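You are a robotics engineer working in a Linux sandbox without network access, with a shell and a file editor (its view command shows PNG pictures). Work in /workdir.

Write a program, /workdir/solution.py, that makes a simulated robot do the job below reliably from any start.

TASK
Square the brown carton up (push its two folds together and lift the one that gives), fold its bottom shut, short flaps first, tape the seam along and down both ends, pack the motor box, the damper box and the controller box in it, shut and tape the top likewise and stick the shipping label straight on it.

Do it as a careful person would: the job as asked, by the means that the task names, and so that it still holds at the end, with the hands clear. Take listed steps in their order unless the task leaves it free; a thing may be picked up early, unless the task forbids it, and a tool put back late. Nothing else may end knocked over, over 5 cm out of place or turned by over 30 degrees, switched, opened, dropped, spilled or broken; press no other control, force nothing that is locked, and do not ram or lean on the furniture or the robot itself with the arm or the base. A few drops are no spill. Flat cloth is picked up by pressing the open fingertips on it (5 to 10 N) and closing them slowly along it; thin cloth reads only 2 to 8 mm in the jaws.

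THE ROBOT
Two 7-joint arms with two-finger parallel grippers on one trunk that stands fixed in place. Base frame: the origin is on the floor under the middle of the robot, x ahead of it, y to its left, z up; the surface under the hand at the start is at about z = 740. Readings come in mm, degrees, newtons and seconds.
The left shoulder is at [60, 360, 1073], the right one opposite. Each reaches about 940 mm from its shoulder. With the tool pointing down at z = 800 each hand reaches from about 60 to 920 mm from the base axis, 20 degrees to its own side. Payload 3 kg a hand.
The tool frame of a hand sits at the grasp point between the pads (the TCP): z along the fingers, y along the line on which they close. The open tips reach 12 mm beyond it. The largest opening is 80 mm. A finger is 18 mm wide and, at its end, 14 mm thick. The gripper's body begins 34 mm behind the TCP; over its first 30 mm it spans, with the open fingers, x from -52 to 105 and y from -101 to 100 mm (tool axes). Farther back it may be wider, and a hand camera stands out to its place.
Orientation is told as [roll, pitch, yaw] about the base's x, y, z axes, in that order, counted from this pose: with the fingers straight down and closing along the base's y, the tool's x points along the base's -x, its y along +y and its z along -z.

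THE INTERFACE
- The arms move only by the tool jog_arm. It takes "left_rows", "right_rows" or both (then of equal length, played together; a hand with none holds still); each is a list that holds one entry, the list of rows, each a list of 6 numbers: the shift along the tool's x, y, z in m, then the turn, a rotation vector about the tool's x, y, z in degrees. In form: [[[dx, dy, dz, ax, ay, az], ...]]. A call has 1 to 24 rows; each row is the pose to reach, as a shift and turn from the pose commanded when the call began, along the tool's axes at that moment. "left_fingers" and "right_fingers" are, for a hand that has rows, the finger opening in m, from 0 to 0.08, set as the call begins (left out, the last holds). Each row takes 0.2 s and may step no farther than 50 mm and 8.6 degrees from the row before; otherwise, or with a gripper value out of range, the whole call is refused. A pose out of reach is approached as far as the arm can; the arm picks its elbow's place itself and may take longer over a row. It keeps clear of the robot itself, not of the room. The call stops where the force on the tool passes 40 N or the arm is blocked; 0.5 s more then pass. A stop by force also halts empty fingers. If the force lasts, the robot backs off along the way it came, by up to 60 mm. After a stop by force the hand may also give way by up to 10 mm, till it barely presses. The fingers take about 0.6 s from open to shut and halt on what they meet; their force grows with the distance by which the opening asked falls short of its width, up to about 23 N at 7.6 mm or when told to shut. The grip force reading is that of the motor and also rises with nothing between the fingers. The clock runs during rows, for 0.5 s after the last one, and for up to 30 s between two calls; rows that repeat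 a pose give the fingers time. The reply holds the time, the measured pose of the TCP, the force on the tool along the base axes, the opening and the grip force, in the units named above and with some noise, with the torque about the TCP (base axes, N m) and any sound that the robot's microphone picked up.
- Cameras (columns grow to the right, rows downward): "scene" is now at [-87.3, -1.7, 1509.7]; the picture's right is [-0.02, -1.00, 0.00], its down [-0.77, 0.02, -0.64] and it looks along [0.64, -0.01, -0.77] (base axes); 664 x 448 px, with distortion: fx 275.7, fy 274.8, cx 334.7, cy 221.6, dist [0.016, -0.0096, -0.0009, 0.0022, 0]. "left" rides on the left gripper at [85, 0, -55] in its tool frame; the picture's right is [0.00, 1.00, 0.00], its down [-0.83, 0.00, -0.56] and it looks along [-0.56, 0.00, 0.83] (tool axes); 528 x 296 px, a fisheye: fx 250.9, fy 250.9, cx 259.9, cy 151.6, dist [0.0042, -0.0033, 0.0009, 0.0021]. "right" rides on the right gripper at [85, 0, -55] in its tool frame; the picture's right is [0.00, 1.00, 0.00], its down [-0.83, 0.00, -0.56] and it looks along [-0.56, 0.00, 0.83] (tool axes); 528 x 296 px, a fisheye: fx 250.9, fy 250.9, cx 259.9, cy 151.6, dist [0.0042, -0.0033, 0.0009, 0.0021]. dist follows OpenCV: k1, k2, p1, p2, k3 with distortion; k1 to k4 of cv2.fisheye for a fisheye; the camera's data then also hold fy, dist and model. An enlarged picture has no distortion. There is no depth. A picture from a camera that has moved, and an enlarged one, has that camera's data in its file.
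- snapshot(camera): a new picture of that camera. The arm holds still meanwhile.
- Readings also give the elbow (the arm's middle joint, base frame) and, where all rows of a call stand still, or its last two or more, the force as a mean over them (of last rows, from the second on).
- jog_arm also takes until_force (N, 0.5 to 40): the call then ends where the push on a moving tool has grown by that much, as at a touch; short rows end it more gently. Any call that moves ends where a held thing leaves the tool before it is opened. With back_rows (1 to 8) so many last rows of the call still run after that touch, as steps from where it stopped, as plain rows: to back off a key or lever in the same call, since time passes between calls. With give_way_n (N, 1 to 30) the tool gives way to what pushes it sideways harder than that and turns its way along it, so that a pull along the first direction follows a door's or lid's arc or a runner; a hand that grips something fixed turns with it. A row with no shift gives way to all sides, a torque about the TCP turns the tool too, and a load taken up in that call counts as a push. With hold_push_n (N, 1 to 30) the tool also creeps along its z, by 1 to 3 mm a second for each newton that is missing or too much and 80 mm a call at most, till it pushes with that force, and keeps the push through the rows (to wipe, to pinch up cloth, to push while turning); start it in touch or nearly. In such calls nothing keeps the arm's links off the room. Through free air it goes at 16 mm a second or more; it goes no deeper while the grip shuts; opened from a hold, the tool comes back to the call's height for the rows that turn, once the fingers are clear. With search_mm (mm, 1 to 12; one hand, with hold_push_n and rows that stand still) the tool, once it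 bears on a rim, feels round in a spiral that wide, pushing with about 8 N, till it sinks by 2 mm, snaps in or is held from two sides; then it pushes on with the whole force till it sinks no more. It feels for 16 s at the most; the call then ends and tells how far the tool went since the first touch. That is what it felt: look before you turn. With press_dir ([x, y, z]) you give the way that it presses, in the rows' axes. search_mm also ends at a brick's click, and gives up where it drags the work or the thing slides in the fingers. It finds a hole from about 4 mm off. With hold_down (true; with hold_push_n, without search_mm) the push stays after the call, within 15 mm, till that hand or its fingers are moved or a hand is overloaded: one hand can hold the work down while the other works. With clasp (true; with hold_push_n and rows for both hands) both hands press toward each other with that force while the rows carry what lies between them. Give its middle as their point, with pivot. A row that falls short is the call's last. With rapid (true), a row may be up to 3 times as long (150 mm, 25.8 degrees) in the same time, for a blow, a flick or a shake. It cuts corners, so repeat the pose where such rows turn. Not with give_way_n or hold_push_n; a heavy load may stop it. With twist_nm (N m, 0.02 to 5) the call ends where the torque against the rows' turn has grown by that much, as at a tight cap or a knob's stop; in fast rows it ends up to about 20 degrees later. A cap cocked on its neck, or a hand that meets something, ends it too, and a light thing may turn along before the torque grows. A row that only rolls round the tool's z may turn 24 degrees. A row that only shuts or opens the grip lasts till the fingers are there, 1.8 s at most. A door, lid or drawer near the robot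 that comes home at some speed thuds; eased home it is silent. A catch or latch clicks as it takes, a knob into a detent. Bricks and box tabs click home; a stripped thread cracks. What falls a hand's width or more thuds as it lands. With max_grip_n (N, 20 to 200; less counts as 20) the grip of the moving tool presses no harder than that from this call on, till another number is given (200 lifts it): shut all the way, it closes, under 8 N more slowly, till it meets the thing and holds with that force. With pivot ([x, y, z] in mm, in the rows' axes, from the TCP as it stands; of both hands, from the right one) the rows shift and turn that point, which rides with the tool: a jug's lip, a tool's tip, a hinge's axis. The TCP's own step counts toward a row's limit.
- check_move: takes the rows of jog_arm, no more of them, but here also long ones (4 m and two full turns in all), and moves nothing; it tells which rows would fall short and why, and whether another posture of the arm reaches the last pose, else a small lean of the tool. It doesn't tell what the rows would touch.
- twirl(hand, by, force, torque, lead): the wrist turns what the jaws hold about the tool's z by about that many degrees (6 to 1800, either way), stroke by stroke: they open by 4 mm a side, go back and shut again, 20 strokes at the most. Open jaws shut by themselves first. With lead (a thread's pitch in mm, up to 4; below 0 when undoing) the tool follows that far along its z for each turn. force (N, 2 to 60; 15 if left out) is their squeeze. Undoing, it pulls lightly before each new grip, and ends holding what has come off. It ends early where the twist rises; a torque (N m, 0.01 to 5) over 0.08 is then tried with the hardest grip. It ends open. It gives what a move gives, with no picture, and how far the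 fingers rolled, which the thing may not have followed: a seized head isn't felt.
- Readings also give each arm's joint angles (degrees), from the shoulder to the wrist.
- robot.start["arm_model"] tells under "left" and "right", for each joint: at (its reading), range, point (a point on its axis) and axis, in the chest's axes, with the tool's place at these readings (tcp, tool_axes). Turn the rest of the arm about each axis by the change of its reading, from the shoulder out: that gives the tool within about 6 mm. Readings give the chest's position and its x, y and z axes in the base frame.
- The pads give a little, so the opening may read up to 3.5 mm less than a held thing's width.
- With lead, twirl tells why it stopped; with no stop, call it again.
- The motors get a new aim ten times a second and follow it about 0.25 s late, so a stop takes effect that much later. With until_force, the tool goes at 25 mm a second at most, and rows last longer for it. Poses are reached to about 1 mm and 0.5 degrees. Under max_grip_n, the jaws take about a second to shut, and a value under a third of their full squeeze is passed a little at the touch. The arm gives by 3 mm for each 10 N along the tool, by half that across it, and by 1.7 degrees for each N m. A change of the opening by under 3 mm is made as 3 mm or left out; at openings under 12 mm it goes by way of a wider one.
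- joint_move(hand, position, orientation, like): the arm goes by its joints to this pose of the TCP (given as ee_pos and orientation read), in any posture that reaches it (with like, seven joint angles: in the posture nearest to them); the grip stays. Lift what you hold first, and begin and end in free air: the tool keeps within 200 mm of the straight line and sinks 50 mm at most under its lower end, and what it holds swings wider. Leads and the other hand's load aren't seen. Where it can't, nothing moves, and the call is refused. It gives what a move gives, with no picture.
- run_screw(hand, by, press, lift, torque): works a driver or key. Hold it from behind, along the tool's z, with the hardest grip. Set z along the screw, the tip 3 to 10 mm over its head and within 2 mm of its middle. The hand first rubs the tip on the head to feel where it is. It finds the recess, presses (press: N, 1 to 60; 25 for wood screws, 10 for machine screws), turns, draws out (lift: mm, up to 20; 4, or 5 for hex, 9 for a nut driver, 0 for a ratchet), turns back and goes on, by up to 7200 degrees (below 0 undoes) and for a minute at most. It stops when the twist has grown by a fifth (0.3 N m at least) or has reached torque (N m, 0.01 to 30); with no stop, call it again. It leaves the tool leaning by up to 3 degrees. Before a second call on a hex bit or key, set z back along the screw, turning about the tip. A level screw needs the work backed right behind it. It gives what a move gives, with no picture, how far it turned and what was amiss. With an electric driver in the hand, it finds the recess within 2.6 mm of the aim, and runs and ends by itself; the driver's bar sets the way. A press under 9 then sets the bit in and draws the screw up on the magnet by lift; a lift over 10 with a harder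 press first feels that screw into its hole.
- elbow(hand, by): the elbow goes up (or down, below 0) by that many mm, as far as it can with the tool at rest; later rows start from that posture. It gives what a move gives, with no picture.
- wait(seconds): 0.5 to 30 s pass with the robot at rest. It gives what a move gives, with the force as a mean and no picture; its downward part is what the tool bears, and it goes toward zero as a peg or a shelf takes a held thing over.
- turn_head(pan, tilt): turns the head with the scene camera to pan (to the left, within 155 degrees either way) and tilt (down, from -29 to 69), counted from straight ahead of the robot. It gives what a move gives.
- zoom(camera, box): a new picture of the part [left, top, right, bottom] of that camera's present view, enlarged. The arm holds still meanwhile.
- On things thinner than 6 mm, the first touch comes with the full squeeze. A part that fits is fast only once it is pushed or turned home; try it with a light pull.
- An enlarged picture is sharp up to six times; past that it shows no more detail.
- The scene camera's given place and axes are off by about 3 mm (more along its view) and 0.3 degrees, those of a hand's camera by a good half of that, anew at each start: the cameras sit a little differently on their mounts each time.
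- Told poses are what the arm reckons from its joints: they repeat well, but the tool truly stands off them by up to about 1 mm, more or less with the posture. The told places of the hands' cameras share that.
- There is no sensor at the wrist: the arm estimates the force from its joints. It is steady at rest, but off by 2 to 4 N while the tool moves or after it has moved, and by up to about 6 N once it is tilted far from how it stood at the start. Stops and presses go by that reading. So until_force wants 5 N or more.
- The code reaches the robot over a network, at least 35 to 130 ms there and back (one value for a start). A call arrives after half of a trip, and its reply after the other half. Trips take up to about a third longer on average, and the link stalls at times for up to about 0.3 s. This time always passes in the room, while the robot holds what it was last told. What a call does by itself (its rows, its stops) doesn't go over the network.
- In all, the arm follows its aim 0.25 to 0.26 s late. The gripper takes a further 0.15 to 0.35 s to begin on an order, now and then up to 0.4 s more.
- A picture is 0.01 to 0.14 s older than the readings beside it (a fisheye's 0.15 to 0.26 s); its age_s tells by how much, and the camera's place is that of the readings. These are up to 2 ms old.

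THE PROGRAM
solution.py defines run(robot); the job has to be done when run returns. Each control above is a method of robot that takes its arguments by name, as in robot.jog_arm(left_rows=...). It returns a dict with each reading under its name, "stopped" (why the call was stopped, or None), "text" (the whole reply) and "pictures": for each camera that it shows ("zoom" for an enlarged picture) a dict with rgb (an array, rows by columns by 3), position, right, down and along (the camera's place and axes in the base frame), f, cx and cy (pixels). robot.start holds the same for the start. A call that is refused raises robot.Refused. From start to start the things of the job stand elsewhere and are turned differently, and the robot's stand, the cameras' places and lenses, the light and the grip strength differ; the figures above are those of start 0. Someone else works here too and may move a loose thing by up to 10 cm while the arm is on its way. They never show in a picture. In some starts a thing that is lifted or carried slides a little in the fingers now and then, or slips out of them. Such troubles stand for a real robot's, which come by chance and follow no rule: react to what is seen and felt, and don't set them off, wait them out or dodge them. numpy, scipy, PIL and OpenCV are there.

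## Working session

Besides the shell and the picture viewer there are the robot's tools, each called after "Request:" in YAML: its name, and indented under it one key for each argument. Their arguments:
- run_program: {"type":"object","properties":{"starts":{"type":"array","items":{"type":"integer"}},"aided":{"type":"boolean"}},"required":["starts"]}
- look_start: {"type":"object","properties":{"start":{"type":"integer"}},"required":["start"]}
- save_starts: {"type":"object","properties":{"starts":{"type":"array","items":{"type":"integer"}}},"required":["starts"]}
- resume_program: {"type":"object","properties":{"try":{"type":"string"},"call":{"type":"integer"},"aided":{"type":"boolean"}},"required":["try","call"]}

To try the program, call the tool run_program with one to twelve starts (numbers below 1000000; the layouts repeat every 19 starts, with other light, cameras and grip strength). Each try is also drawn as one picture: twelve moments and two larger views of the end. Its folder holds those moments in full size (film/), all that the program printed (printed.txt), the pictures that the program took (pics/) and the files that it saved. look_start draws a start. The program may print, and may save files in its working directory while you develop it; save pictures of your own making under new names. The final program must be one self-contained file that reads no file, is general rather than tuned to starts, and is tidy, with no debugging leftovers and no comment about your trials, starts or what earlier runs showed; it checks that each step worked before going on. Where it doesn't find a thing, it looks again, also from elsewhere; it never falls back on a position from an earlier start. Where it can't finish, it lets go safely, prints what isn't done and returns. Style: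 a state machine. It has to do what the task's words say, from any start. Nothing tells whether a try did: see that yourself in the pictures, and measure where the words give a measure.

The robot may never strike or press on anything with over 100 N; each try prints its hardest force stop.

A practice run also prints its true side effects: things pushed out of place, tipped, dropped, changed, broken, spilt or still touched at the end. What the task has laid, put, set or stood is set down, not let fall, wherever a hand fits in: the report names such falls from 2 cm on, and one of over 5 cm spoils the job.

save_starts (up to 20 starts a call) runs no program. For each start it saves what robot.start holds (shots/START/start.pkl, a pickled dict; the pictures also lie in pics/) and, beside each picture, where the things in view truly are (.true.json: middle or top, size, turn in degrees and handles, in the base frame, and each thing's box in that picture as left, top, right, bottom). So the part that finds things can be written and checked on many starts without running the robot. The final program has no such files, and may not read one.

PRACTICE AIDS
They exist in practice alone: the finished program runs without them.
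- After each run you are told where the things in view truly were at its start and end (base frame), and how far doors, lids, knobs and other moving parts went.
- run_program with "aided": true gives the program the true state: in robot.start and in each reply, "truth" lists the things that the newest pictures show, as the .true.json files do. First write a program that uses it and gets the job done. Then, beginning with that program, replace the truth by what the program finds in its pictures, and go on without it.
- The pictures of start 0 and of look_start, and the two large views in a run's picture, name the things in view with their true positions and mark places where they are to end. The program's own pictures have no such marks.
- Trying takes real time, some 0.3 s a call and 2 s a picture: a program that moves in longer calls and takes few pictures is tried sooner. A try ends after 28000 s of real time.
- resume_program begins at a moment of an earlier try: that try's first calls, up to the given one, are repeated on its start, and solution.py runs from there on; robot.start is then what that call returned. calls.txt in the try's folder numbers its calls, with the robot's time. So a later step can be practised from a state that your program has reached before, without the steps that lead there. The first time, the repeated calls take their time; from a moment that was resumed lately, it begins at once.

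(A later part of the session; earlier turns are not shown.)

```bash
        if min(carton.left, carton.right) < 32:
            return self.fold_long_flaps
        self.done.add("fold the top shut" if carton.stance == UPRIGHT else "fold the bottom shut")
        return self.tape

    def tape(self):
        """Hold the long flaps down and run the gun up the far end, along the seam and down the near end."""
        arms, carton = self.arms, self.carton

        def roll(*keys, **how):
            arms.move("right", *[taping_pose(carton, *key) for key in keys], **how)

        grip = gun_grip(self.look_down_at("right", GUN, gun_grip(self.things[GUN])))
        self.approach("left", seam_holding_pose(carton, 70), seam_holding_pose(carton, 0))
        arms.move("left", seam_holding_pose(carton, 75), grip=78)
        arms.move("left", seam_holding_pose(carton, -4), step=6)
        arms.move("right", shifted(grip, 45 * Z), grip=50)
        arms.move("right", grip, step=10)
        if not 17 < arms.grip("right", 0) < 27:
            raise Trouble("the tape gun is not in the hand")
        self.put_back = lambda: self.lay_gun(grip)
        arms.move("right", shifted(grip, 60 * Z), shifted(grip, 200 * Z), taping_pose(carton, 150, 60),
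                  step=25, swing=5)
        roll((137, -48), step=20)
        roll((120, -48), (120, -2), step=4.5)
        roll((118, 6), (114, 10), (105, 9), step=3)
        roll((55, 9), step=5)
        arms.move("left", seam_holding_pose(carton, 30), side_holding_pose(carton, 60, 56),
                  side_holding_pose(carton, 20), grip=60)
        arms.move("left", side_holding_pose(carton, -5), step=4)
        roll((0, 8, 24), (-70, 7, 50), (-112, 7, 50), step=6, swing=3)
        roll((-121, 7, 50), (-126, 2, 50), (-127, -6, 50), (-123, -10, 50), (-119, -14, 50), step=3)
        roll((-119, -48, 50), step=5)
        roll((-150, -48, 50), (-170, -20, 40), (-170, 60, 25), step=8)
        arms.move("left", side_holding_pose(carton, 30), side_holding_pose(carton, 120, 60), step=20)
        self.put_back = None
        self.lay_gun(grip)
        self.carton = replace(carton, left=90, right=90, near=90, far=90)
        self.rise(*HANDS)
        carton = self.look_at_carton()
        if min(carton.left, carton.right) < 80:
            raise Trouble("the tape does not hold")
        self.done.add("tape the top" if carton.stance == UPRIGHT else "tape the bottom")
        return self.stick_label if carton.stance == UPRIGHT else self.roll_over

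    def lay_gun(self, grip):
        self.arms.shift("right", 60 * Z, step=20)
        self.arms.move("right", shifted(grip, 220 * Z), shifted(grip, 20 * Z), step=30, swing=5)
        self.arms.move("right", shifted(grip, Z / 2), step=5)
        self.arms.grip("right", 55)
        self.arms.shift("right", 50 * Z, step=20)

    def roll_over(self):
        """Clasp the carton and roll it a quarter turn away, twice, so that it stands on its bottom."""
        arms, carton = self.arms, self.carton
        if carton.stance == UPRIGHT:
            self.done.add("turn the carton upright")
            return self.spread_flaps
        site = rolled_site(self.taping_site, ON_END if carton.stance == BOTTOM_UP else UPRIGHT)
        goal = carton.toward(site, 1)

        def rolling(start, hand, roll, lift, gap):
            return clasping_pose(start.toward(goal, min(1, roll / 45)), hand, roll, lift, gap)

        self.approach_both(rolling, (0, 0, 50), (0, 0, 0))
        arms.move_both(rolling, carton, (0, 100, 50), (0, 0, 15), grip=50 if carton.stance == BOTTOM_UP else 70)
        arms.move_both(rolling, carton, (0, 0, -4), step=4)
        arms.move_both(rolling, carton, *[(roll, 10, -4) for roll in range(0, 91, 10)], step=10, swing=4)
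        arms.move_both(rolling, carton, (90, -0.5, -4), (90, -0.5, 12), step=3.5)
        arms.move_both(rolling, carton, (90, 20, 50))
        flaps = 90 if site.stance == ON_END else 0
        self.carton = replace(site, left=flaps, right=flaps, near=flaps, far=flaps)
        self.rise(*HANDS)
        self.look_at_carton(self.carton, carton)
        return self.roll_over

    def spread_flaps(self):
        """Bend the long flaps outward, to make room for the hand."""
        arms, carton = self.arms, self.carton
        if max(carton.left, carton.right) < -28:
            return self.pack
        self.approach_both(spreading_pose, (0, 110, 14), (40, 58))
        arms.move_both(spreading_pose, carton, (0, 110, 14), (0, 60, 14), grip=60, step=20)
        arms.move_both(spreading_pose, carton, (20, 60), (40, 58), (60, 55), (80, 55), step=6)
        arms.move_both(spreading_pose, carton, (50, 58), (20, 62), (10, 100, 5), step=15)
        self.rise(*HANDS)
        self.look_at_carton(replace(carton, left=-39, right=-39))
        return self.spread_flaps

    def pack(self):
        """Put the next box into the carton."""
        name = next((name for name in BOX_SIZES if f"pack the {name}" not in self.done), None)
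        if name is None:
            return self.raise_flaps
        arms, carton, berth = self.arms, self.carton, BERTHS[name]
        box, rating = packing_grip(name, self.things[name], self.obstacles(name) + [carton])
        if rating < 3:
            self.park([name], carton.points())
            return self.pack
        arms.rest("left")
        grip = self.take_box("right", name, box, berth.hold)
        self.put_back = lambda: arms.move("right", lifted, grip, step=15)
        goal = box_grip(packed_box(carton, name), *berth.hold)
        height = carton.at(up=carton.rim + FLAP + 16 + box.height)[2]
        lifted = shifted(grip, Z * (height - grip[0][2]))
        over = np.array([*carton.at()[:2], height]), goal[1]
        aside = shifted(goal, berth.sidestep * carton.n)
        way_in = [shifted(over, -60 * Z), shifted(aside, 70 * Z)]
        arms.move("right", lifted, *swinging("right", lifted, over), step=30)
        self.put_back = None
        arms.move("right", *way_in, step=15)
        arms.move("right", shifted(aside, 35 * Z), shifted(goal, 20 * Z), goal, step=6)
        self.release_box("right", box)
        arms.move("right", *way_in[::-1], over, step=14)
        del self.things[name]
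        self.rise("right")
        self.look_at_carton()
        self.done.add(f"pack the {name}")
        return self.pack

    def raise_flaps(self):
        """Stand the spread flaps up again."""
        if min(self.carton.left, self.carton.right) > -22:
            return self.turn_for_short_flaps
        self.swing_long_flaps(13, -8)
        return self.raise_flaps

    def stick_label(self):
        """Peel the label off its feeder and lay it beside the seam, far end first."""
        arms, carton = self.arms, self.carton

        def plan(option):
            hand, pitch, roll, target = option
            return Plan([(hand, peeling_pose(self.things[LABEL], pitch, roll, out, up))
                         for out, up in ((48, 4), (90, 4), (70, 130))]
                        + [(hand, laying_pose(target, roll, out, up)) for out, up in ((61, 150), (125, 40))],
                        opening=30, margin=15)

        targets = [Label(*carton.at(0, 30)[:2], carton.yaw + way, carton.rim + 1.7) for way in (180, 0)]
        (hand, pitch, roll, target), _ = choose(list(product(HANDS, (45, 52), (1, -1), targets)), plan,
                                                self.obstacles(LABEL) + [carton.part(0, 0, 227, 158, 95)],
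                                                lambda option: 0.5 * option[1] - 22)
        arms.rest(*set(HANDS) - {hand})
        label = self.look_down_at(hand, LABEL, peeling_pose(self.things[LABEL], pitch, roll, 48, 4))

        def peeling(*keys):
            return [peeling_pose(label, pitch, roll, *key) for key in keys]

        def laying(*keys):
            return [laying_pose(target, roll, *key) for key in keys]

        arms.move(hand, *peeling((90, 20)), grip=30)
        arms.move(hand, *peeling((75, 4), (48, 4), (19 + 31 * cos(pitch), 31 * sin(pitch))), step=6)
        arms.grip(hand, 0)
        arms.move(hand, *peeling((38, 45), (45, 80), (70, 130)), step=8)
        self.rise(hand)
        arms.travel(hand, laying((61, 190))[0], laying((88, 42))[0])
        arms.move(hand, *laying((61, 108)), step=15)
        arms.move(hand, *laying((61, 88), (77, 57), (88, 42)), step=4)
        arms.grip(hand, 30)
        arms.move(hand, *laying((112, 38), (130, 45)), step=4)
        self.things[LABEL] = target
        self.rise(hand)
        return self.rub_label

    def rub_label(self):
        """Rub the label down along its sides and its middle."""
        arms, label = self.arms, self.things[LABEL]

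        def rubbing(side, along, up):
            return touching(label.at(along, 0, label.up + up), pitched(side * label.e, 28), Z)

        (hand, side), _ = choose(list(product(HANDS, (1, -1))),
                                 lambda way: Plan([(way[0], rubbing(way[1], along, 0)) for along in (-50, 50)]), [])
        arms.rest(*set(HANDS) - {hand})
        self.approach(hand, rubbing(side, -48, 0))
        for opening in (0, 40):
            arms.move(hand, rubbing(side, -48, 15), grip=opening, step=25)
            arms.move(hand, *[rubbing(side, *key) for key in ((-48, -3), (48, -3), (48, 15))], step=5)
        self.rise(hand)
        self.done.add("stick the label on")
        return None


def run(robot):
    job = Job(robot)
    job.run(job.survey)
EOF
cat > src/g_eyes.py <<'EOF'


# ---------------------------------------------------------------- seeing

CAMERA_PLACE = np.array([85.0, 0, -55])
CAMERA_AXES = np.array([[0, 1, 0], [-0.827, 0, -0.562], [-0.562, 0, 0.827]])


class Eyes:
    """Takes enlarged pictures of places in the room."""

    def __init__(self, robot, arms):
        self.robot, self.arms = robot, arms
        self.cameras = robot.start["pictures"]

    def close_up(self, name, point, radius):
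        camera = self.cameras[name]
        if name in HANDS:
            origin, axes = self.arms.pose(name)
            ray = CAMERA_AXES @ (axes.T @ (point - origin) - CAMERA_PLACE)
            pixel = unit(ray[:2]) * np.arccos(unit(ray)[2])
            reach = radius / np.linalg.norm(ray)
        else:
            ray = np.array([camera["right"], camera["down"], camera["along"]]) @ (point - camera["position"])
            pixel, reach = ray[:2] / ray[2], radius / ray[2]
        corners = camera["f"] * (pixel + [[-reach], [reach]]) + (camera["cx"], camera["cy"])
        box = np.clip(corners, 0, np.array(camera["rgb"].shape[1::-1]) - 1)
        return self.robot.zoom(camera=name, box=box.astype(int).ravel().tolist())["pictures"]["zoom"]

    def overview(self):
        return self.close_up("scene", np.array([600, -170, TABLE]), 620)
EOF
cat > dev/build.py <<'EOF'
"""python dev/build.py [final | aided | blind] [try call]  -> solution.py"""
import sys,glob,re
mode=sys.argv[1]
src=''.join(open(f).read() for f in sorted(glob.glob('/workdir/src/*.py')))
if mode!='final':
    res='None'
    if len(sys.argv)>3:
        run=glob.glob(f'/workdir/runs/{sys.argv[2]}*')[0]
        for l in open(run+'/states.txt'):
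            k,rest=l.split(' ',1)
            if k==sys.argv[3]: res=repr((int(k),rest.strip()))
        assert res!='None'
    src+=f'\nMODE={mode!r}\nRESUME={res}\n'+open('/workdir/dev/patch.py').read()
    if len(sys.argv)>4: src+=open(sys.argv[4]).read()
open('/workdir/solution.py','w').write(src)
EOF
cat > dev/patch.py <<'EOF'
# ---- development aid (not part of the final program)
import json, pickle, traceback, time, sys
from PIL import Image
np.set_printoptions(suppress=True, precision=1, legacy='1.25')
class Spy:
    def __init__(s, robot):
        s.robot=robot; s.Refused=robot.Refused; s.n=RESUME[0] if RESUME else 0; s.truth={}; s.log=open('moves.txt','w'); s.peak=0
        s.start=dict(robot.start)
        if RESUME:
            if 'left_ee_pos' not in s.start: s.start=dict(s.wait(seconds=0.5))
            s.start['pictures']={c:s.snapshot(camera=c)['pictures'][c] for c in('scene','left','right')}
        s.take(s.start)
    def take(s,r):
        for t in r.get('truth',[]): s.truth[t['name']]=dict(t,n=s.n)
    def __getattr__(s,name):
        def call(**k):
            s.n+=1
            fr=[f for f in traceback.extract_stack() if f.name in Job.__dict__]; where=' '.join(f'{f.name}:{f.lineno}' for f in fr[1:][-2:])
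            try: r=getattr(s.robot,name)(**k)
            except s.Refused as e:
                s.log.write(f'{s.n} {name} {where} REFUSED {e}\n'); s.log.flush(); raise
            s.take(r)
            for p in r.get('pictures',{}).values(): p['truth']=r.get('truth'); p['n']=s.n
            if 'left_ee_pos' in r:
                hs=[h for h in HANDS if h+'_rows' in k or k.get('hand')==h]
                ex=[l for l in r['text'].split('\n') if l and not l.startswith(('clock','left_','right_','chest','head','left joints','right joints','stops so far'))]
                s.log.write(f"{s.n} {r['clock']} {name[:3]} {where} "+' '.join(f"| {h[0]} {np.round(r[h+'_ee_pos']).astype(int).tolist()} F{np.round(r[h+'_wrist_force']).astype(int).tolist()} w{r[h+'_grip_width']:.0f} q{np.round(r[h+'_joint angles']).astype(int).tolist()}".replace(', ',',') for h in hs)+(' !! '+' / '.join(ex) if ex else '')+'\n'); s.log.flush()
                if any('reach' in l for l in ex): print('   reach',s.n,where,ex[0][:170])
            return r
        return call
def true_carton(T,guess):
    c=T['brown carton']; w=T['brown carton back wall']; now=lambda k,d: T[k]['now'] if k in T and T[k]['n']>=c['n']-2 else d
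    f=np.array(c['centre']); b=np.array(w['centre']); shear=180-w['now']
    if c['tilt']<45: return Carton(f[0],f[1],c['yaw'],LYING,shear)
    m=(f+b)/2; st=UPRIGHT if m[2]<820 else ON_END if m[2]<861 else BOTTOM_UP
    ref=guess.yaw if guess and guess.stance!=LYING else -20
    if st==ON_END: yaw=ref+wrap(c['yaw']-90-ref,180); m=m-37*heading(yaw)
    else: yaw=ref+wrap(c['yaw']-ref,180)
    if st==ON_END: return Carton(m[0],m[1],yaw,st,90,90,90,90,90)
    end='top' if st==UPRIGHT else 'bottom'; g=guess if guess and guess.stance==st else Carton(0,0,0,st)
    near,far=('right','left') if st==UPRIGHT else('left','right')
    return Carton(m[0],m[1],yaw,st,shear if st==BOTTOM_UP else 180-shear,now(f'brown carton back {end} flap',g.left),now(f'brown carton front {end} flap',g.right),now(f'brown carton {near} {end} flap',g.near),now(f'brown carton {far} {end} flap',g.far))
def true_thing(T,name,guess=None):
    if name==GUN: t=T['red tape gun']; return Gun(*t['centre'][:2],t['yaw'])
    if name==LABEL: t=T['shipping label']; return Label(*t['centre'][:2],t['yaw']+270,t['centre'][2]-TABLE)
    t=T[name]; yaw=t['yaw']+(90 if name=='damper box' else 0)
    if guess: yaw=guess.yaw+wrap(yaw-guess.yaw,90 if name=='motor box' else 180)
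    return Block(*t['centre'][:2],yaw,*BOX_SIZES[name])
def true_bench(T):
    o=np.array(T['landing cloth']['centre'][:2])-[495,389]; o=np.round(o/50)*50; t=T['carton leaflet']
    return Bench(335+o[0],330+o[1],Block(*t['centre'][:2],t['yaw']+90,193,420,265))
def brief(t):
    return type(t).__name__[0]+'('+' '.join(f'{v:.1f}' if isinstance(v,float) else str(v) for v in t.__dict__.values())+')' if isinstance(t,Thing) else str(t)
def keep(kind,pics,args,true):
    name=f"case_{pics[-1]['n']:03d}_{kind}.pkl"
    pickle.dump(dict(kind=kind,pics=[{k:(cv2.imencode('.png',v)[1] if k=='rgb' else v) for k,v in p.items()} for p in pics],args=repr(args),true=repr(true)),open(name,'wb'))
def instrument(spy):
    G=globals()
    def wrapit(fn,pics_of,true_of):
        real=G.get(fn)
        def f(*a):
            pics=pics_of(a); rest=tuple(x for x in a if not isinstance(x,dict) and not(isinstance(x,list) and x and isinstance(x[0],dict)))
            try: true=true_of(a) if spy.truth else None
            except KeyError as e: true=None; print('   no truth',e)
            keep(fn+('_'+a[0][:3] if isinstance(a[0],str) else ''),pics,rest,true)
            if MODE=='aided':
                if true is None: raise Trouble('no truth')
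                spy.log.write(f'    {fn} {brief(true)}\n'); return true
            try: r=real(*a)
            except Trouble as e: spy.log.write(f'    {fn} FAILED {e} true {brief(true)}\n'); raise
            spy.log.write(f'    {fn} {brief(r)}\n'+(f'      true {brief(true)}\n' if true else '')); return r
        G[fn]=f
    T=spy.truth
    wrapit('see_bench',lambda a:[a[0]],lambda a:true_bench(T))
    wrapit('spot',lambda a:[a[1]],lambda a:true_thing(T,a[0]))
    wrapit('see',lambda a:[a[1]],lambda a:true_thing(T,a[0],a[2]))
    wrapit('spot_carton',lambda a:[a[0]],lambda a:true_carton(T,a[2]))
    wrapit('see_carton',lambda a:a[0],lambda a:true_carton(T,a[1][0]))
FIELDS=('bench','carton','things','squaring_site','folding_site','taping_site','done')
def run(robot):
    spy=Spy(robot); instrument(spy); job=Job(spy); out=open('states.txt','w'); t0=time.time()
    names=[n for n,f in Job.__dict__.items() if callable(f) and n in STATE_NAMES]
    for n in names:
        def w(f=getattr(job,n),n=n):
            out.write(f"{spy.n} {dict({k:getattr(job,k) for k in FIELDS},state=n,aim={h:(a[0].tolist(),a[1].tolist()) for h,a in job.arms.aim.items()})!r}\n"); out.flush()
            spy.log.write(f'== {n} {spy.n}\n')
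            if n in STOP_AT: print('stopping at',n,spy.n); raise SystemExit
            return f()
        w.__name__=n; setattr(job,n,w)
    state=job.survey
    if RESUME:
        d=eval(RESUME[1]); state=getattr(job,d.pop('state')); job.arms.aim={h:(np.array(a[0]),np.array(a[1])) for h,a in d.pop('aim').items()}; job.__dict__.update(d)
    if MAX_TROUBLE is not None:
        rec=job.recover; count=[0]
        def recover(state):
            count[0]+=1
            if count[0]>MAX_TROUBLE: print('too much trouble',spy.n); raise SystemExit
            return rec(state)
        job.recover=recover
    try: job.run(state)
    except SystemExit: pass
    print('calls',spy.n,'real',round(time.time()-t0))
STATE_NAMES='survey clear_table slide_carton square stand_carton turn_for_short_flaps fold_short_flaps turn_for_long_flaps fold_long_flaps tape roll_over spread_flaps pack raise_flaps stick_label rub_label'.split()
STOP_AT=(); MAX_TROUBLE=1
EOF
grep -h -o '"name": "[a-z ]*"' shots/*/pics/*.true.json | sort | uniq -c | sort -rn | head -40
```

```text
     57 "name": "shipping label"
     57 "name": "motor box"
     57 "name": "damper box"
     57 "name": "controller box"
     57 "name": "brown carton left wall"
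     57 "name": "brown carton inside"
     57 "name": "brown carton back wall"
     57 "name": "brown carton back top flap"
     54 "name": "landing cloth"
     54 "name": "brown carton front bottom flap"
     54 "name": "brown carton back bottom flap"
     51 "name": "brown carton"
     51 "name": "brown carton left bottom flap"
     51 "name": "brown carton front top flap"
     48 "name": "label feeder"
     45 "name": "brown carton left top flap"
     27 "name": "red tape gun"
      6 "name": "spare motor"
      6 "name": "carton leaflet"
      3 "name": "brown carton right bottom flap"
```

```bash
cd /workdir; ls; ls src dev tmp | head -100; wc -l src/*.py dev/*.py; cat src/a_geometry.py src/b_kinematics.py
```

```text
dev
pics
runs
shots
solution.py
src
start0
tmp
dev:
build.py
dry.py
ik.py
kin.py
lib0.py
patch.py
t.py

src:
a_geometry.py
b_kinematics.py
c_things.py
d_poses.py
e_arms.py
f_plans.py
g_eyes.py
h_job.py

tmp:
a.png
b.png
f2.py
grid.py
h_front.png
h_frontcz.png
h_frontz.png
h_side.png
h_side2.png
h_side2z.png
h_sidez.png
k1.py
k2.py
lab.py
lay.py
lay2.py
lays.py
m.png
m0.png
m1.png
m2.png
m3.png
maps.py
mm.py
mont.py
o.png
o0.png
o1.png
o2.png
ortho.py
q.py
top.py
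   91 src/a_geometry.py
   60 src/b_kinematics.py
  173 src/c_things.py
  151 src/d_poses.py
   89 src/e_arms.py
  106 src/f_plans.py
   31 src/g_eyes.py
  567 src/h_job.py
   15 dev/build.py
   48 dev/dry.py
   57 dev/ik.py
   28 dev/kin.py
  275 dev/lib0.py
  104 dev/patch.py
   14 dev/t.py
 1809 total
"""Square up, shut, tape, pack and label a carton with two arms.

Lengths are in mm and angles in degrees, in the base frame. A pose is a pair (position, rotation
matrix) of a hand's tool frame.
"""
from dataclasses import dataclass, field, replace
from itertools import product

import cv2
import numpy as np
from scipy.optimize import least_squares
from scipy.spatial.transform import Rotation

X, Y, Z = np.eye(3)
HANDS = ("left", "right")
SIDE = {"left": 1, "right": -1}
TABLE = 740.0


class Trouble(Exception):
    """A step did not go as it should."""


# ---------------------------------------------------------------- geometry

def sin(angle):
    return np.sin(np.radians(angle))


def cos(angle):
    return np.cos(np.radians(angle))


def wrap(angle, period=360):
    return (angle + period / 2) % period - period / 2


def unit(vector):
    return np.asarray(vector, float) / np.linalg.norm(vector)


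def heading(angle):
    return np.array([cos(angle), sin(angle), 0.0])


def bearing(vector):
    return np.degrees(np.arctan2(vector[1], vector[0]))


def turn(axis, angle):
    return Rotation.from_rotvec(unit(axis) * angle, degrees=True).as_matrix()


def frame(fingers, camera):
    """Tool axes with the fingers along one direction and the camera towards the other."""
    z = unit(fingers)
    x = unit(camera - z * (camera @ z))
    return np.column_stack([x, np.cross(z, x), z])


def pitched(side, lean=0):
    """Fingers down, camera towards `side`, the hand leaning that way."""
    return frame(-Z * cos(lean) - side * sin(lean), side * cos(lean) - Z * sin(lean))


def rolled(side, lean=0):
    """Fingers down, jaws along `side`, the hand leaning that way, camera to the right of it."""
    return frame(-Z * cos(lean) - side * sin(lean), np.cross(side, Z))


def placed(point, axes, spot):
    """The pose that puts a spot of the tool on a point."""
    return point - axes @ np.asarray(spot, float), axes


def touching(point, axes, normal):
    """The pose in which the rounded fingertips touch a surface at a point between them."""
    return placed(point + normal * (4 + 5 * abs(normal @ axes[:, 0])), axes, (0, 0, 8))


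def shifted(pose, shift):
    return pose[0] + shift, pose[1]


def between(a, b, share):
    rotation = Rotation.from_matrix(a[1].T @ b[1]).as_rotvec()
    return a[0] + (b[0] - a[0]) * share, a[1] @ Rotation.from_rotvec(rotation * share).as_matrix()


def grid(xs, ys, zs):
    return np.array(list(product(xs, ys, zs)), float)


# ---------------------------------------------------------------- kinematics

SHOULDER = {"left": np.array([60.0, 360, 1073]), "right": np.array([60.0, -360, 1073])}
GOOD_RANGE = np.array([[-120, 120], [-99, 99], [-140, 140], [25, 174], [-164, 164], [-10, 179],
                       [-209, 119]])
UPPER_ARM, FOREARM, WRIST = np.array([82.5, 0, 316]), np.array([-82.5, 0, 384]), np.array([-88, 0, 207])


def about(axis, angles):
    return Rotation.from_rotvec(np.outer(angles, axis)).as_matrix()


def postures(hand, pose):
    """Joint angles that reach a pose, with a mark each: far from the limits, elbow up."""
    mirror = np.diag([1, -SIDE[hand], 1])
    q7 = np.radians(np.arange(-208, 119, 2.0))
    flange = mirror @ pose[1] @ mirror @ about(Z, -q7)
    span = mirror @ (SHOULDER[hand] - pose[0]) + flange @ WRIST
    upper, fore = np.linalg.norm(UPPER_ARM), np.linalg.norm(FOREARM)
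    bend = ((span ** 2).sum(1) - upper ** 2 - fore ** 2) / (2 * upper * fore)
    q4 = np.arccos(np.clip(bend, -1, 1)) + np.arccos(316 / upper) + np.arccos(384 / fore)
    in_forearm = -about(Y, -q4) @ UPPER_ARM - FOREARM
    in_flange = np.einsum("nji,nj->ni", flange, span)
    rise = in_forearm[:, 2] / np.hypot(in_flange[:, 0], in_flange[:, 2])
    reached = (np.abs(bend) < 1) & (np.abs(rise) < 1)
    joints, marks = [], []
    for branch in (1, -1):
        q6 = np.arctan2(-in_flange[:, 0], in_flange[:, 2]) + branch * np.arccos(np.clip(rise, -1, 1))
        tipped = np.einsum("nij,nj->ni", about(Y, q6), in_flange)
        q5 = np.arctan2(in_forearm[:, 1], in_forearm[:, 0]) - np.arctan2(tipped[:, 1], tipped[:, 0])
        arm = flange @ about(Y, -q6) @ about(Z, -q5) @ about(Y, -q4)
        line = span / np.linalg.norm(span, axis=1, keepdims=True)
        elbow = arm @ UPPER_ARM
        swivel = np.degrees(np.arctan2((elbow * np.cross(Z, line)).sum(1),
                                       elbow[:, 2] - (elbow * line).sum(1) * line[:, 2]))
        for sign in (1, -1):
            q = np.degrees(np.column_stack([
                np.arctan2(sign * arm[:, 1, 2], sign * arm[:, 0, 2]),
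                sign * np.arccos(np.clip(arm[:, 2, 2], -1, 1)),
                np.arctan2(sign * arm[:, 2, 1], -sign * arm[:, 2, 0]), q4, q5, q6, q7]))
            q[:, 4:6] = wrap(q[:, 4:6])
            margin = np.minimum(q - GOOD_RANGE[:, 0], GOOD_RANGE[:, 1] - q).min(1)
            mark = np.minimum(margin, 45) - 0.006 * (swivel - 10) ** 2 - 0.03 * np.abs(q[:, 2])
            joints.append(q[reached])
            marks.append(mark[reached])
    return np.vstack(joints), np.concatenate(marks)


def comfort(hand, *poses):
    """How easily an arm takes up the hardest of some poses; below 0 it may not."""
    return min(postures(hand, pose)[1].max(initial=-100) for pose in poses)


def best_posture(hand, pose):
    joints, marks = postures(hand, pose)
    if not len(marks):
        raise Trouble(f"the {hand} arm cannot reach there")
    return joints[marks.argmax()]
```

```bash
cd /workdir; cat src/c_things.py src/d_poses.py
```

```text
# ---------------------------------------------------------------- things

@dataclass(frozen=True)
class Thing:
    """Something on the table. Its own axes are e, along its yaw, and n, to the left of that."""
    x: float
    y: float
    yaw: float

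    @property
    def e(self):
        return heading(self.yaw)

    @property
    def n(self):
        return heading(self.yaw + 90)

    def at(self, along=0, across=0, up=0):
        return np.array([self.x, self.y, TABLE + up]) + along * self.e + across * self.n

    def spread(self, points):
        """Points given in the thing's own axes, in the base frame."""
        return self.at() + points @ np.array([self.e, self.n, Z])

    def part(self, along, across, *size):
        return Block(*self.at(along, across)[:2], self.yaw, *size)

    def offset(self, other):
        return np.hypot(self.x - other.x, self.y - other.y)

    def toward(self, other, share):
        return replace(self, x=self.x + (other.x - self.x) * share, y=self.y + (other.y - self.y) * share,
                       yaw=self.yaw + (other.yaw - self.yaw) * share)


@dataclass(frozen=True)
class Block(Thing):
    length: float
    width: float
    height: float
    base: float = 0

    def solids(self):
        return [self.spread(grid((-self.length / 2, self.length / 2), (-self.width / 2, self.width / 2),
                                 (self.base, self.base + self.height)))]

    def blocks(self):
        return [self]

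    def distance(self, points):
        local = (points - self.at()) @ np.array([self.e, self.n, Z]).T
        outside = np.abs(local) - (self.length / 2, self.width / 2, self.base + self.height)
        return (np.linalg.norm(np.maximum(outside, 0), axis=1) + np.minimum(outside.max(1), 0)).min()


@dataclass(frozen=True)
class Gun(Thing):
    """The tape gun on its side; e runs from the handle to the roller."""

    def blocks(self):
        return [self.part(-89, -18, 126, 24, 48), self.part(36, 10, 106, 106, 58),
                self.part(110, -30, 90, 66, 58)]


@dataclass(frozen=True)
class Label(Thing):
    """The shipping label on its feeder; e points to the end that stands free."""
    up: float = 75

    def blocks(self):
        return [self.part(-26, 0, 118, 120, 75), self.part(0, 0, 114, 76, 76)]


LYING, BOTTOM_UP, ON_END, UPRIGHT = "lying", "bottom up", "on end", "upright"
LONG, SHORT, CARD, FLAP = 220.0, 150.5, 3.5, 75.0
LONG_HINGE, SHORT_HINGE = 51.3, 47.5


@dataclass(frozen=True)
class Carton(Thing):
    """The carton. Lying, x and y are the middle of the wall it lies on; else those of its outline.

    shear is the angle between its walls; the flap angles are those of the upper flaps, left,
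    right, near and far, counted inward from straight up.
    """
    stance: str
    shear: float = 90
    left: float = 0
    right: float = 0
    near: float = 0
    far: float = 0

    @property
    def rim(self):
        """Height of the upper long flaps' hinges."""
        return 2 * LONG_HINGE + (FLAP if self.stance == BOTTOM_UP else 1)

    @property
    def outline(self):
        """Length along e and height of the carton with one end shut and the other open."""
        size = LONG + 2 * CARD, 2 * LONG_HINGE + 1 + FLAP
        return size[::-1] if self.stance == ON_END else size

    def solids(self):
        """The corners of its walls and flaps."""
        slant = heading(self.shear) * SHORT / 2
        lower = 90 if self.stance == UPRIGHT else 0
        panels = []
        for middle, along, size, hinge, upper in (
                (slant, -X, LONG, LONG_HINGE, self.left), (-slant, X, LONG, LONG_HINGE, self.right),
                (-X * LONG / 2, -unit(slant), SHORT, SHORT_HINGE, self.near),
                (X * LONG / 2, unit(slant), SHORT, SHORT_HINGE, self.far)):
            out = np.cross(along, Z)
            middle = middle + out * CARD / 2
            panels.append(middle + grid((-.5, .5), (-.5, .5), (-1, 1)) @ [along * size, out * CARD, Z * hinge])
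            for end, angle in ((Z, upper), (-Z, lower)):
                axes = [along * (size - 3), (out * cos(angle) + end * sin(angle)) * CARD,
                        (end * cos(angle) - out * sin(angle)) * FLAP]
                panels.append(middle + end * hinge + grid((-.5, .5), (-.5, .5), (0, 1)) @ axes)
        panels = np.array(panels)
        if self.stance == LYING:
            panels = (panels + slant + CARD * Y) @ [X, Z, -Y]
        elif self.stance == ON_END:
            panels = panels @ [-Z, Y, X] + (FLAP / 2 - 0.5, 0, LONG / 2 + CARD)
        else:
            panels = panels + Z * (self.rim - LONG_HINGE)
        return list(self.spread(panels))

    def points(self):
        """Points all over its walls and flaps."""
        weights = np.array([np.kron(np.kron([a, 1 - a], [.5, .5]), [b, 1 - b])
                            for a in np.linspace(0, 1, 7) for b in (0, .5, 1)])
        return np.vstack(weights @ np.array(self.solids()))

    def blocks(self):
        corners = (np.vstack(self.solids()) - self.at()) @ np.array([self.e, self.n, Z]).T
        low, high = corners.min(0), corners.max(0)
        return [self.part(*(low + high)[:2] / 2, *(high - low)[:2], high[2])]


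BOX_SIZES = {"motor box": (56, 56, 50), "damper box": (70, 45, 35), "controller box": (90, 52, 30)}


@dataclass(frozen=True)
class Bench:
    """The free part of the table: its front and left edges, and the leaflet at its back."""
    front: float
    left: float
    leaflet: Block

    def blocks(self):
        return [self.leaflet, Block(self.front + 300, self.left + 180, 0, 600, 400, 45)]


HAND_BODY = np.vstack([
    grid((-20, 20), np.linspace(-101, 101, 9), (-34,)),
    grid((-30, 30), np.linspace(-98, 98, 9), (-70, -100)),
    grid((-52,), (-13, 13), (-45, -85)),
    [(x, y, z) for y in (-14, 14) for x, z in ((50, -58), (75, -58), (95, -45), (110, -65), (88, -80))],
    [(52 * cos(a), 52 * sin(a), z) for a in range(0, 360, 45) for z in (-110, -160, -210, -260)]])


def hand_points(pose, opening=80):
    half = opening / 2
    fingers = np.vstack([grid((-9, 9), (-half - 14, -half, half, half + 14), (12, 0)),
                         grid((-10, 10), (-half - 24, half + 24), (-20,))])
    return pose[0] + np.vstack([HAND_BODY, fingers]) @ pose[1].T


def clearance(points, things):
    return min((block.distance(points) for thing in things for block in thing.blocks()), default=999)


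# ---------------------------------------------------------------- where the hands go

def pressing_pose(thing, along, up, camera):
    """Fingertips on top of a thing, to slide it."""
    return placed(thing.at(along, 0, up), pitched(heading(thing.yaw + camera)), (0, 0, 12))


def backing_pose(carton, lean=0, back=0, up=0):
    """The left fingertips on the table behind the lying carton's left fold."""
    point = carton.at(-LONG / 2 - 1 - back, 0, 1.5 + up + 18 * sin(lean))
    return placed(point, pitched(-carton.e, lean), (-9, 0, 12))


def raising_pose(carton, shear, push=0, up=0):
    """One right finger behind the right fold and, once that is up, the other on the upper wall."""
    depth = np.interp(shear, (2, 30, 60, 78, 100, 135), (0.5, 4, 7.5, 12.5, 13.5, 15))
    along = LONG / 2 + SHORT * cos(shear) + CARD * sin(shear) + depth * max(-0.18, -cos(shear) / sin(shear))
    height = CARD + SHORT * sin(shear) - CARD * cos(shear) - depth
    return placed(carton.at(along - push, 0, height + up), rolled(carton.e, 10), (0, -40, 12))


def lifting_pose(carton, back=0):
    """The left jaws round the upper flap on the near side of the lying carton."""
    point = carton.at(SHORT * cos(carton.shear), -105 - back, 1.5 * CARD + SHORT * sin(carton.shear))
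    return point, frame(carton.n, -carton.e)


def pinching_pose(carton, back=0):
    """The left jaws round the left long flap, from above."""
    flap = Z * cos(carton.left) - carton.n * sin(carton.left)
    return carton.at(-10, 77, carton.rim) + (54 + back) * flap, frame(-flap, -carton.e)


def short_flap_pose(carton, hand, angle, radius, lean=15, gap=0):
    """A hand's inner finger on the outside of its short flap."""
    out = -SIDE[hand] * carton.e
    point = (carton.at(up=carton.rim - 4) + out * LONG / 2 + radius * (Z * cos(angle) - out * sin(angle))
             + (7.75 + gap) * (out * cos(angle) + Z * sin(angle)))
    return placed(point, rolled(out, lean), (0, 47, 6))


def long_flap_pose(carton, hand, angle, radius=None):
    """A hand's fingertips on the outside of its long flap."""
    out = SIDE[hand] * carton.n
    radius = radius or np.interp(angle, (35, 50, 70, 86), (58, 52, 42, 38))
    normal = out * cos(angle) + Z * sin(angle)
    point = carton.at(up=carton.rim) + 77 * out + radius * (Z * cos(angle) - out * sin(angle))
    return touching(point + normal * CARD / 2, pitched(out, np.interp(angle, (-60, 0), (50, 35))), normal)


def spreading_pose(carton, hand, angle, radius, gap=0):
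    """A hand's fingertips on the inside of its long flap, which stands out by `angle`."""
    out = SIDE[hand] * carton.n
    normal = Z * sin(angle) - out * cos(angle)
    point = carton.at(up=carton.rim) + 75 * out + radius * (Z * cos(angle) + out * sin(angle))
    return touching(point + gap * normal, pitched(out, 22), normal)


def seam_holding_pose(carton, up):
    """The left fingertips on both long flaps near the close end of the seam."""
    axes = pitched(heading(carton.yaw + 140), 35)
    return placed(carton.at(-65, 0, carton.rim + up), axes, (7.3, 0, 11.3))


def side_holding_pose(carton, up, out=0):
    """The left fingertips on the carton's left edge, clear of the tape."""
    return placed(carton.at(30, 64 + out, carton.rim + up), pitched(carton.n, 35), (7.3, 0, 11.3))


ROLLER = np.array([-183.5, -32, 0])


def gun_grip(gun):
    return gun.at(-42, -18, 29), pitched(-gun.e)


def taping_pose(carton, along, up, tilt=0, roller=ROLLER):
    """The right hand with the gun's roller at a place in the plane of the seam."""
    axes = frame(carton.n, Z * cos(tilt) - carton.e * sin(tilt))
    return placed(carton.at(along, 0, carton.rim + up), axes, roller)


def clasping_pose(carton, hand, roll, lift, gap):
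    """A hand's fingertips on its side wall, the carton rolled away from the robot by `roll`."""
    length, height = carton.outline
    along, up = (4, 25) if carton.stance == ON_END else (-30, 40)
    out, rolling = SIDE[hand] * carton.n, turn(carton.n, roll)
    middle = carton.at(up=(height * cos(roll) + length * sin(roll)) / 2 + lift)
    point = middle + rolling @ (along * carton.e + up * Z) + out * (SHORT / 2 + CARD + gap)
    camera = rolling @ -carton.e
    return touching(point, turn(np.cross(out, camera), roll / 9) @ frame(-out, camera), out)


def box_grips(box, lean=0, along=0, dip=10):
    """The ways to take a box across its width, camera up; each with the box as seen that way."""
    turns = (0, 90, 180, 270) if box.length == box.width else (0, 180)
    boxes = [replace(box, yaw=wrap(box.yaw + angle)) for angle in turns]
    return [(box_grip(turned, lean, along, dip), turned) for turned in boxes]


def box_grip(box, lean=0, along=0, dip=10):
    return box.at(along, 0, box.base + box.height - dip), pitched(box.e, -lean)


@dataclass(frozen=True)
class Berth:
    """Where a box goes in the carton, and the hold on it that keeps the hand off the walls."""
    across: float
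    base: float
    sidestep: float
    hold: tuple


BERTHS = {"motor box": Berth(-42, 5, 0, (30, -8, 7)),
          "damper box": Berth(24, 7, 8, (18, 25, 4)),
          "controller box": Berth(-25, 55, 0, (20, -5, 7))}


def packed_box(carton, name):
    berth = BERTHS[name]
    return Block(*carton.at(0, berth.across)[:2], carton.yaw - 90, *BOX_SIZES[name], berth.base)


def peeling_pose(label, pitch, roll, out, up):
    """The jaws above and below the label's free end."""
    return label.at(out, 0, label.up + up), frame(-label.e * cos(pitch) - Z * sin(pitch), roll * label.n)


def laying_pose(label, roll, out, up):
    """The jaws that hold the label's near end, `out` from its far end."""
    return peeling_pose(label, 55, roll, out - 57, up)


def viewing_pose(point, distance, azimuth):
    """A hand with its camera looking down at a point from one side."""
    side = heading(azimuth)
    return placed(point + distance * (side * cos(57) + Z * sin(57)), pitched(side, 8), (85, 0, -55))


def swinging(hand, start, end):
    """Poses from one to the other, turning the way round that the wrist can."""
    def wrist_yaw(pose):
        middle = bearing(pose[0] - SHOULDER[hand]) - 135 * SIDE[hand]
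        return middle + wrap(bearing(pose[1][:, 0]) - middle)

    angle = wrist_yaw(end) - wrist_yaw(start)
    unturned = end[0], turn(Z, -angle) @ end[1]
    steps = [(between(start, unturned, share), share) for share in (0.25, 0.5, 0.75, 1)]
    return [(point, turn(Z, angle * share) @ axes) for (point, axes), share in steps]
```

```bash
cd /workdir; cat src/e_arms.py src/f_plans.py src/g_eyes.py
```

```text
# ---------------------------------------------------------------- moving

FINGERS_DOWN = np.diag([-1.0, 1, -1])
REST = {hand: (np.array([430.0, 500 * SIDE[hand], 1120]), pitched(heading(135 * SIDE[hand]))) for hand in HANDS}


class Slip(Trouble):
    """What a hand held has left it."""


class Arms:
    """Both arms, moved by poses in the base frame."""

    def __init__(self, robot):
        self.robot = robot
        self.reading = robot.start
        self.aim = {hand: self.pose(hand) for hand in HANDS}

    def pose(self, hand):
        axes = Rotation.from_euler("xyz", self.reading[f"{hand}_orientation"], degrees=True).as_matrix()
        return np.array(self.reading[f"{hand}_ee_pos"], float), axes @ FINGERS_DOWN

    def force(self, hand):
        return np.array(self.reading[f"{hand}_wrist_force"], float)

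    def width(self, hand):
        return self.reading[f"{hand}_grip_width"]

    def settle(self, reply, aims):
        """Take in a move's reply; raise if the move did not get through."""
        self.reading = reply
        self.aim.update(aims)
        astray = "out of reach" in reply["text"] and any(
            np.linalg.norm(self.pose(hand)[0] - aim[0]) > 8 for hand, aim in aims.items())
        if reply["stopped"] or astray:
            self.aim.update({hand: self.pose(hand) for hand in aims})
            reason = reply["stopped"] or "a pose was out of reach"
            raise Slip(reason) if "left the tool" in reason else Trouble(reason)

    def glide(self, step=40, swing=7, grip=None, **ways):
        """Take one hand, or both in step, through poses: at most `step` and `swing` a row."""
        paths = {hand: [self.aim[hand]] for hand in ways}
        for goals in zip(*ways.values()):
            legs = [(hand, paths[hand][-1], goal) for hand, goal in zip(ways, goals)]
            rows = int(np.ceil(max(max(1, np.linalg.norm(b[0] - a[0]) / step,
                                       np.degrees(Rotation.from_matrix(a[1].T @ b[1]).magnitude()) / swing)
                                   for _, a, b in legs)))
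            for hand, a, b in legs:
                paths[hand] += [between(a, b, (row + 1) / rows) for row in range(rows)]
        for first in range(1, len(paths[next(iter(ways))]), 24):
            call, aims = {}, {}
            for hand, path in paths.items():
                (origin, axes), poses = self.aim[hand], path[first:first + 24]
                call[f"{hand}_rows"] = [[
                    (axes.T @ (point - origin) / 1000).tolist()
                    + Rotation.from_matrix(axes.T @ turned).as_rotvec(degrees=True).tolist()
                    for point, turned in poses]]
                if grip is not None and first == 1:
                    call[f"{hand}_fingers"] = float(grip) / 1000
                aims[hand] = poses[-1]
            self.settle(self.robot.jog_arm(**call), aims)

    def move(self, hand, *poses, **how):
        self.glide(**{hand: poses}, **how)

    def move_both(self, pose_of, thing, *keys, **how):
        """Both hands through the poses that pose_of(thing, hand, *key) gives."""
        self.glide(**{hand: [pose_of(thing, hand, *key) for key in keys] for hand in HANDS}, **how)

    def shift(self, hand, *shifts, **how):
        self.move(hand, *[shifted(self.aim[hand], shift) for shift in shifts], **how)

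    def grip(self, hand, opening):
        self.move(hand, *[self.aim[hand]] * 3, grip=opening)
        return self.width(hand)

    def travel(self, hand, pose, then=None):
        """Go to a pose through free air, in the posture that suits the pose to come."""
        angles = Rotation.from_matrix(pose[1] @ FINGERS_DOWN).as_euler("xyz", degrees=True)
        reply = self.robot.joint_move(hand=hand, position=pose[0].tolist(), orientation=angles.tolist(),
                                      like=best_posture(hand, then or pose).tolist())
        self.settle(reply, {hand: pose})

    def rest(self, *hands):
        for hand in hands:
            if np.linalg.norm(self.aim[hand][0] - REST[hand][0]) > 1:
                self.travel(hand, REST[hand])


# ---------------------------------------------------------------- choosing places

@dataclass
class Plan:
    """The telling poses of a piece of work, and the shapes that the carton takes in it."""
    moves: list
    shapes: list = field(default_factory=list)
    opening: float = 80
    margin: float = 25

    def points(self):
        return np.vstack([hand_points(pose, self.opening) for _, pose in self.moves]
                         + [shape.points() for shape in self.shapes])

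    def rating(self, things, to_beat=-np.inf):
        """Above 0 the work can be done; at 40 the joints are at ease and the margin is kept."""
        rating = 40 * min(1, clearance(self.points(), things) / self.margin)
        for hand, pose in self.moves:
            if rating <= to_beat:
                break
            rating = min(rating, comfort(hand, pose))
        return rating


def choose(options, plan_of, things, cost=lambda option: 0):
    """The option whose rating less its cost is highest, and that rating."""
    best, best_rating, best_score = None, -np.inf, -np.inf
    for option in sorted(options, key=cost):
        if 40 - cost(option) <= best_score:
            break
        rating = plan_of(option).rating(things, best_score + cost(option))
        if rating - cost(option) > best_score:
            best, best_rating, best_score = option, rating, rating - cost(option)
    return best, best_rating


def squaring_plan(carton):
    square = replace(carton, shear=85)
    moves = ([("right", raising_pose(carton, shear, push)) for shear, push in ((2, -14), (45, 0), (135, 0))]
             + [("left", backing_pose(carton, lean, 10)) for lean in (0, 22)]
             + [("left", lifting_pose(square, back)) for back in (0, 50)])
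    return Plan(moves, [replace(carton, shear=shear) for shear in (2, 90, 115, 138)])


def folding_plan(site):
    cartons = replace(site, stance=BOTTOM_UP), replace(site, stance=UPRIGHT)
    moves = [(hand, short_flap_pose(carton, hand, *key))
             for carton in cartons for hand in HANDS for key in ((0, 100, 15, 20), (100, 52, 25))]
    return Plan(moves + [("left", pinching_pose(carton, 50)) for carton in cartons], list(cartons))


def rolled_site(site, stance):
    return replace(site, stance=stance, yaw=min(site.yaw, 8))


def working_plan(site):
    """Taping, turning over and packing, which all happen at one place."""
    first, second = replace(site, stance=BOTTOM_UP), replace(site, stance=UPRIGHT)
    on_end, opened = rolled_site(site, ON_END), replace(rolled_site(site, UPRIGHT), left=-80, right=-80)
    moves = []
    for carton in (second, first):
        moves += [("right", taping_pose(carton, *key)) for key in
                  ((-160, -40, 45), (-120, 8, 50), (150, 60), (135, -50))]
        moves += [("left", seam_holding_pose(carton, 0)), ("left", side_holding_pose(carton, 0))]
    for hand in HANDS:
        moves += [(hand, clasping_pose(carton, hand, roll, 0, gap)) for gap in (0, 50)
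                  for carton, roll in ((first, 0), (rolled_site(site, BOTTOM_UP), 90), (on_end, 0), (on_end, 90))]
        moves += [(hand, long_flap_pose(first, hand, 86)), (hand, long_flap_pose(opened, hand, -62)),
                  (hand, spreading_pose(opened, hand, 80, 55))]
    return Plan(moves, [opened, on_end] + [replace(first, yaw=yaw) for yaw in (site.yaw, -10, -35, -60)])


def choose_sites(carton, bench, things):
    """Where to square the carton, where to tape it, and how to turn it for its short flaps."""
    options = [Carton(x, y, yaw, BOTTOM_UP) for x in np.arange(bench.front + 145, 680, 20)
               for y in range(-280, -60, 20) for yaw in (5, 10, 15, 20, 25)]
    taping, taping_rating = choose(options, working_plan, things, lambda site: 0.02 * (site.y + 280))
    folding, folding_rating = choose([replace(taping, yaw=yaw) for yaw in (-35, -45, -55, -65, -75)],
                                     folding_plan, things, lambda site: -0.1 * site.yaw)
    options = [replace(carton, x=x, y=y, yaw=yaw) for x in np.arange(bench.front + 100, 680, 20)
               for y in range(-320, 20, 20) for yaw in (-105, -95, -85, -75)]
    squaring, squaring_rating = choose(
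        options + [carton], squaring_plan, things,
        lambda site: 0.02 * (site.y + 320) + 0.02 * site.offset(carton) + 0.2 * abs(site.yaw - carton.yaw)
        + 8 * (site is not carton))
    if min(taping_rating, folding_rating, squaring_rating) < -5:
        raise Trouble("there is no room to work on the table")
    return squaring, folding, taping


def taking_plan(hand, pose, box, lift):
    return Plan([(hand, pose), (hand, shifted(pose, lift * Z / 2)), (hand, shifted(pose, lift * Z))],
                opening=jaw_opening(box), margin=12)


def jaw_opening(box):
    return min(80, box.width + 22)


def packing_grip(name, box, things):
    """The right hand's best hold on a box that is to be packed: the box turned to suit, and a rating."""
    (_, turned), rating = choose(box_grips(box, *BERTHS[name].hold),
                                 lambda grip: taking_plan("right", grip[0], box, 190), things)
    return turned, rating


# ---------------------------------------------------------------- seeing

CAMERA_PLACE = np.array([85.0, 0, -55])
CAMERA_AXES = np.array([[0, 1, 0], [-0.827, 0, -0.562], [-0.562, 0, 0.827]])


class Eyes:
    """Takes enlarged pictures of places in the room."""

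    def __init__(self, robot, arms):
        self.robot, self.arms = robot, arms
        self.cameras = robot.start["pictures"]

    def close_up(self, name, point, radius):
        camera = self.cameras[name]
        if name in HANDS:
            origin, axes = self.arms.pose(name)
            ray = CAMERA_AXES @ (axes.T @ (point - origin) - CAMERA_PLACE)
            pixel = unit(ray[:2]) * np.arccos(unit(ray)[2])
            reach = radius / np.linalg.norm(ray)
        else:
            ray = np.array([camera["right"], camera["down"], camera["along"]]) @ (point - camera["position"])
            pixel, reach = ray[:2] / ray[2], radius / ray[2]
        corners = camera["f"] * (pixel + [[-reach], [reach]]) + (camera["cx"], camera["cy"])
        box = np.clip(corners, 0, np.array(camera["rgb"].shape[1::-1]) - 1)
        return self.robot.zoom(camera=name, box=box.astype(int).ravel().tolist())["pictures"]["zoom"]

    def overview(self):
        return self.close_up("scene", np.array([600, -170, TABLE]), 620)
```

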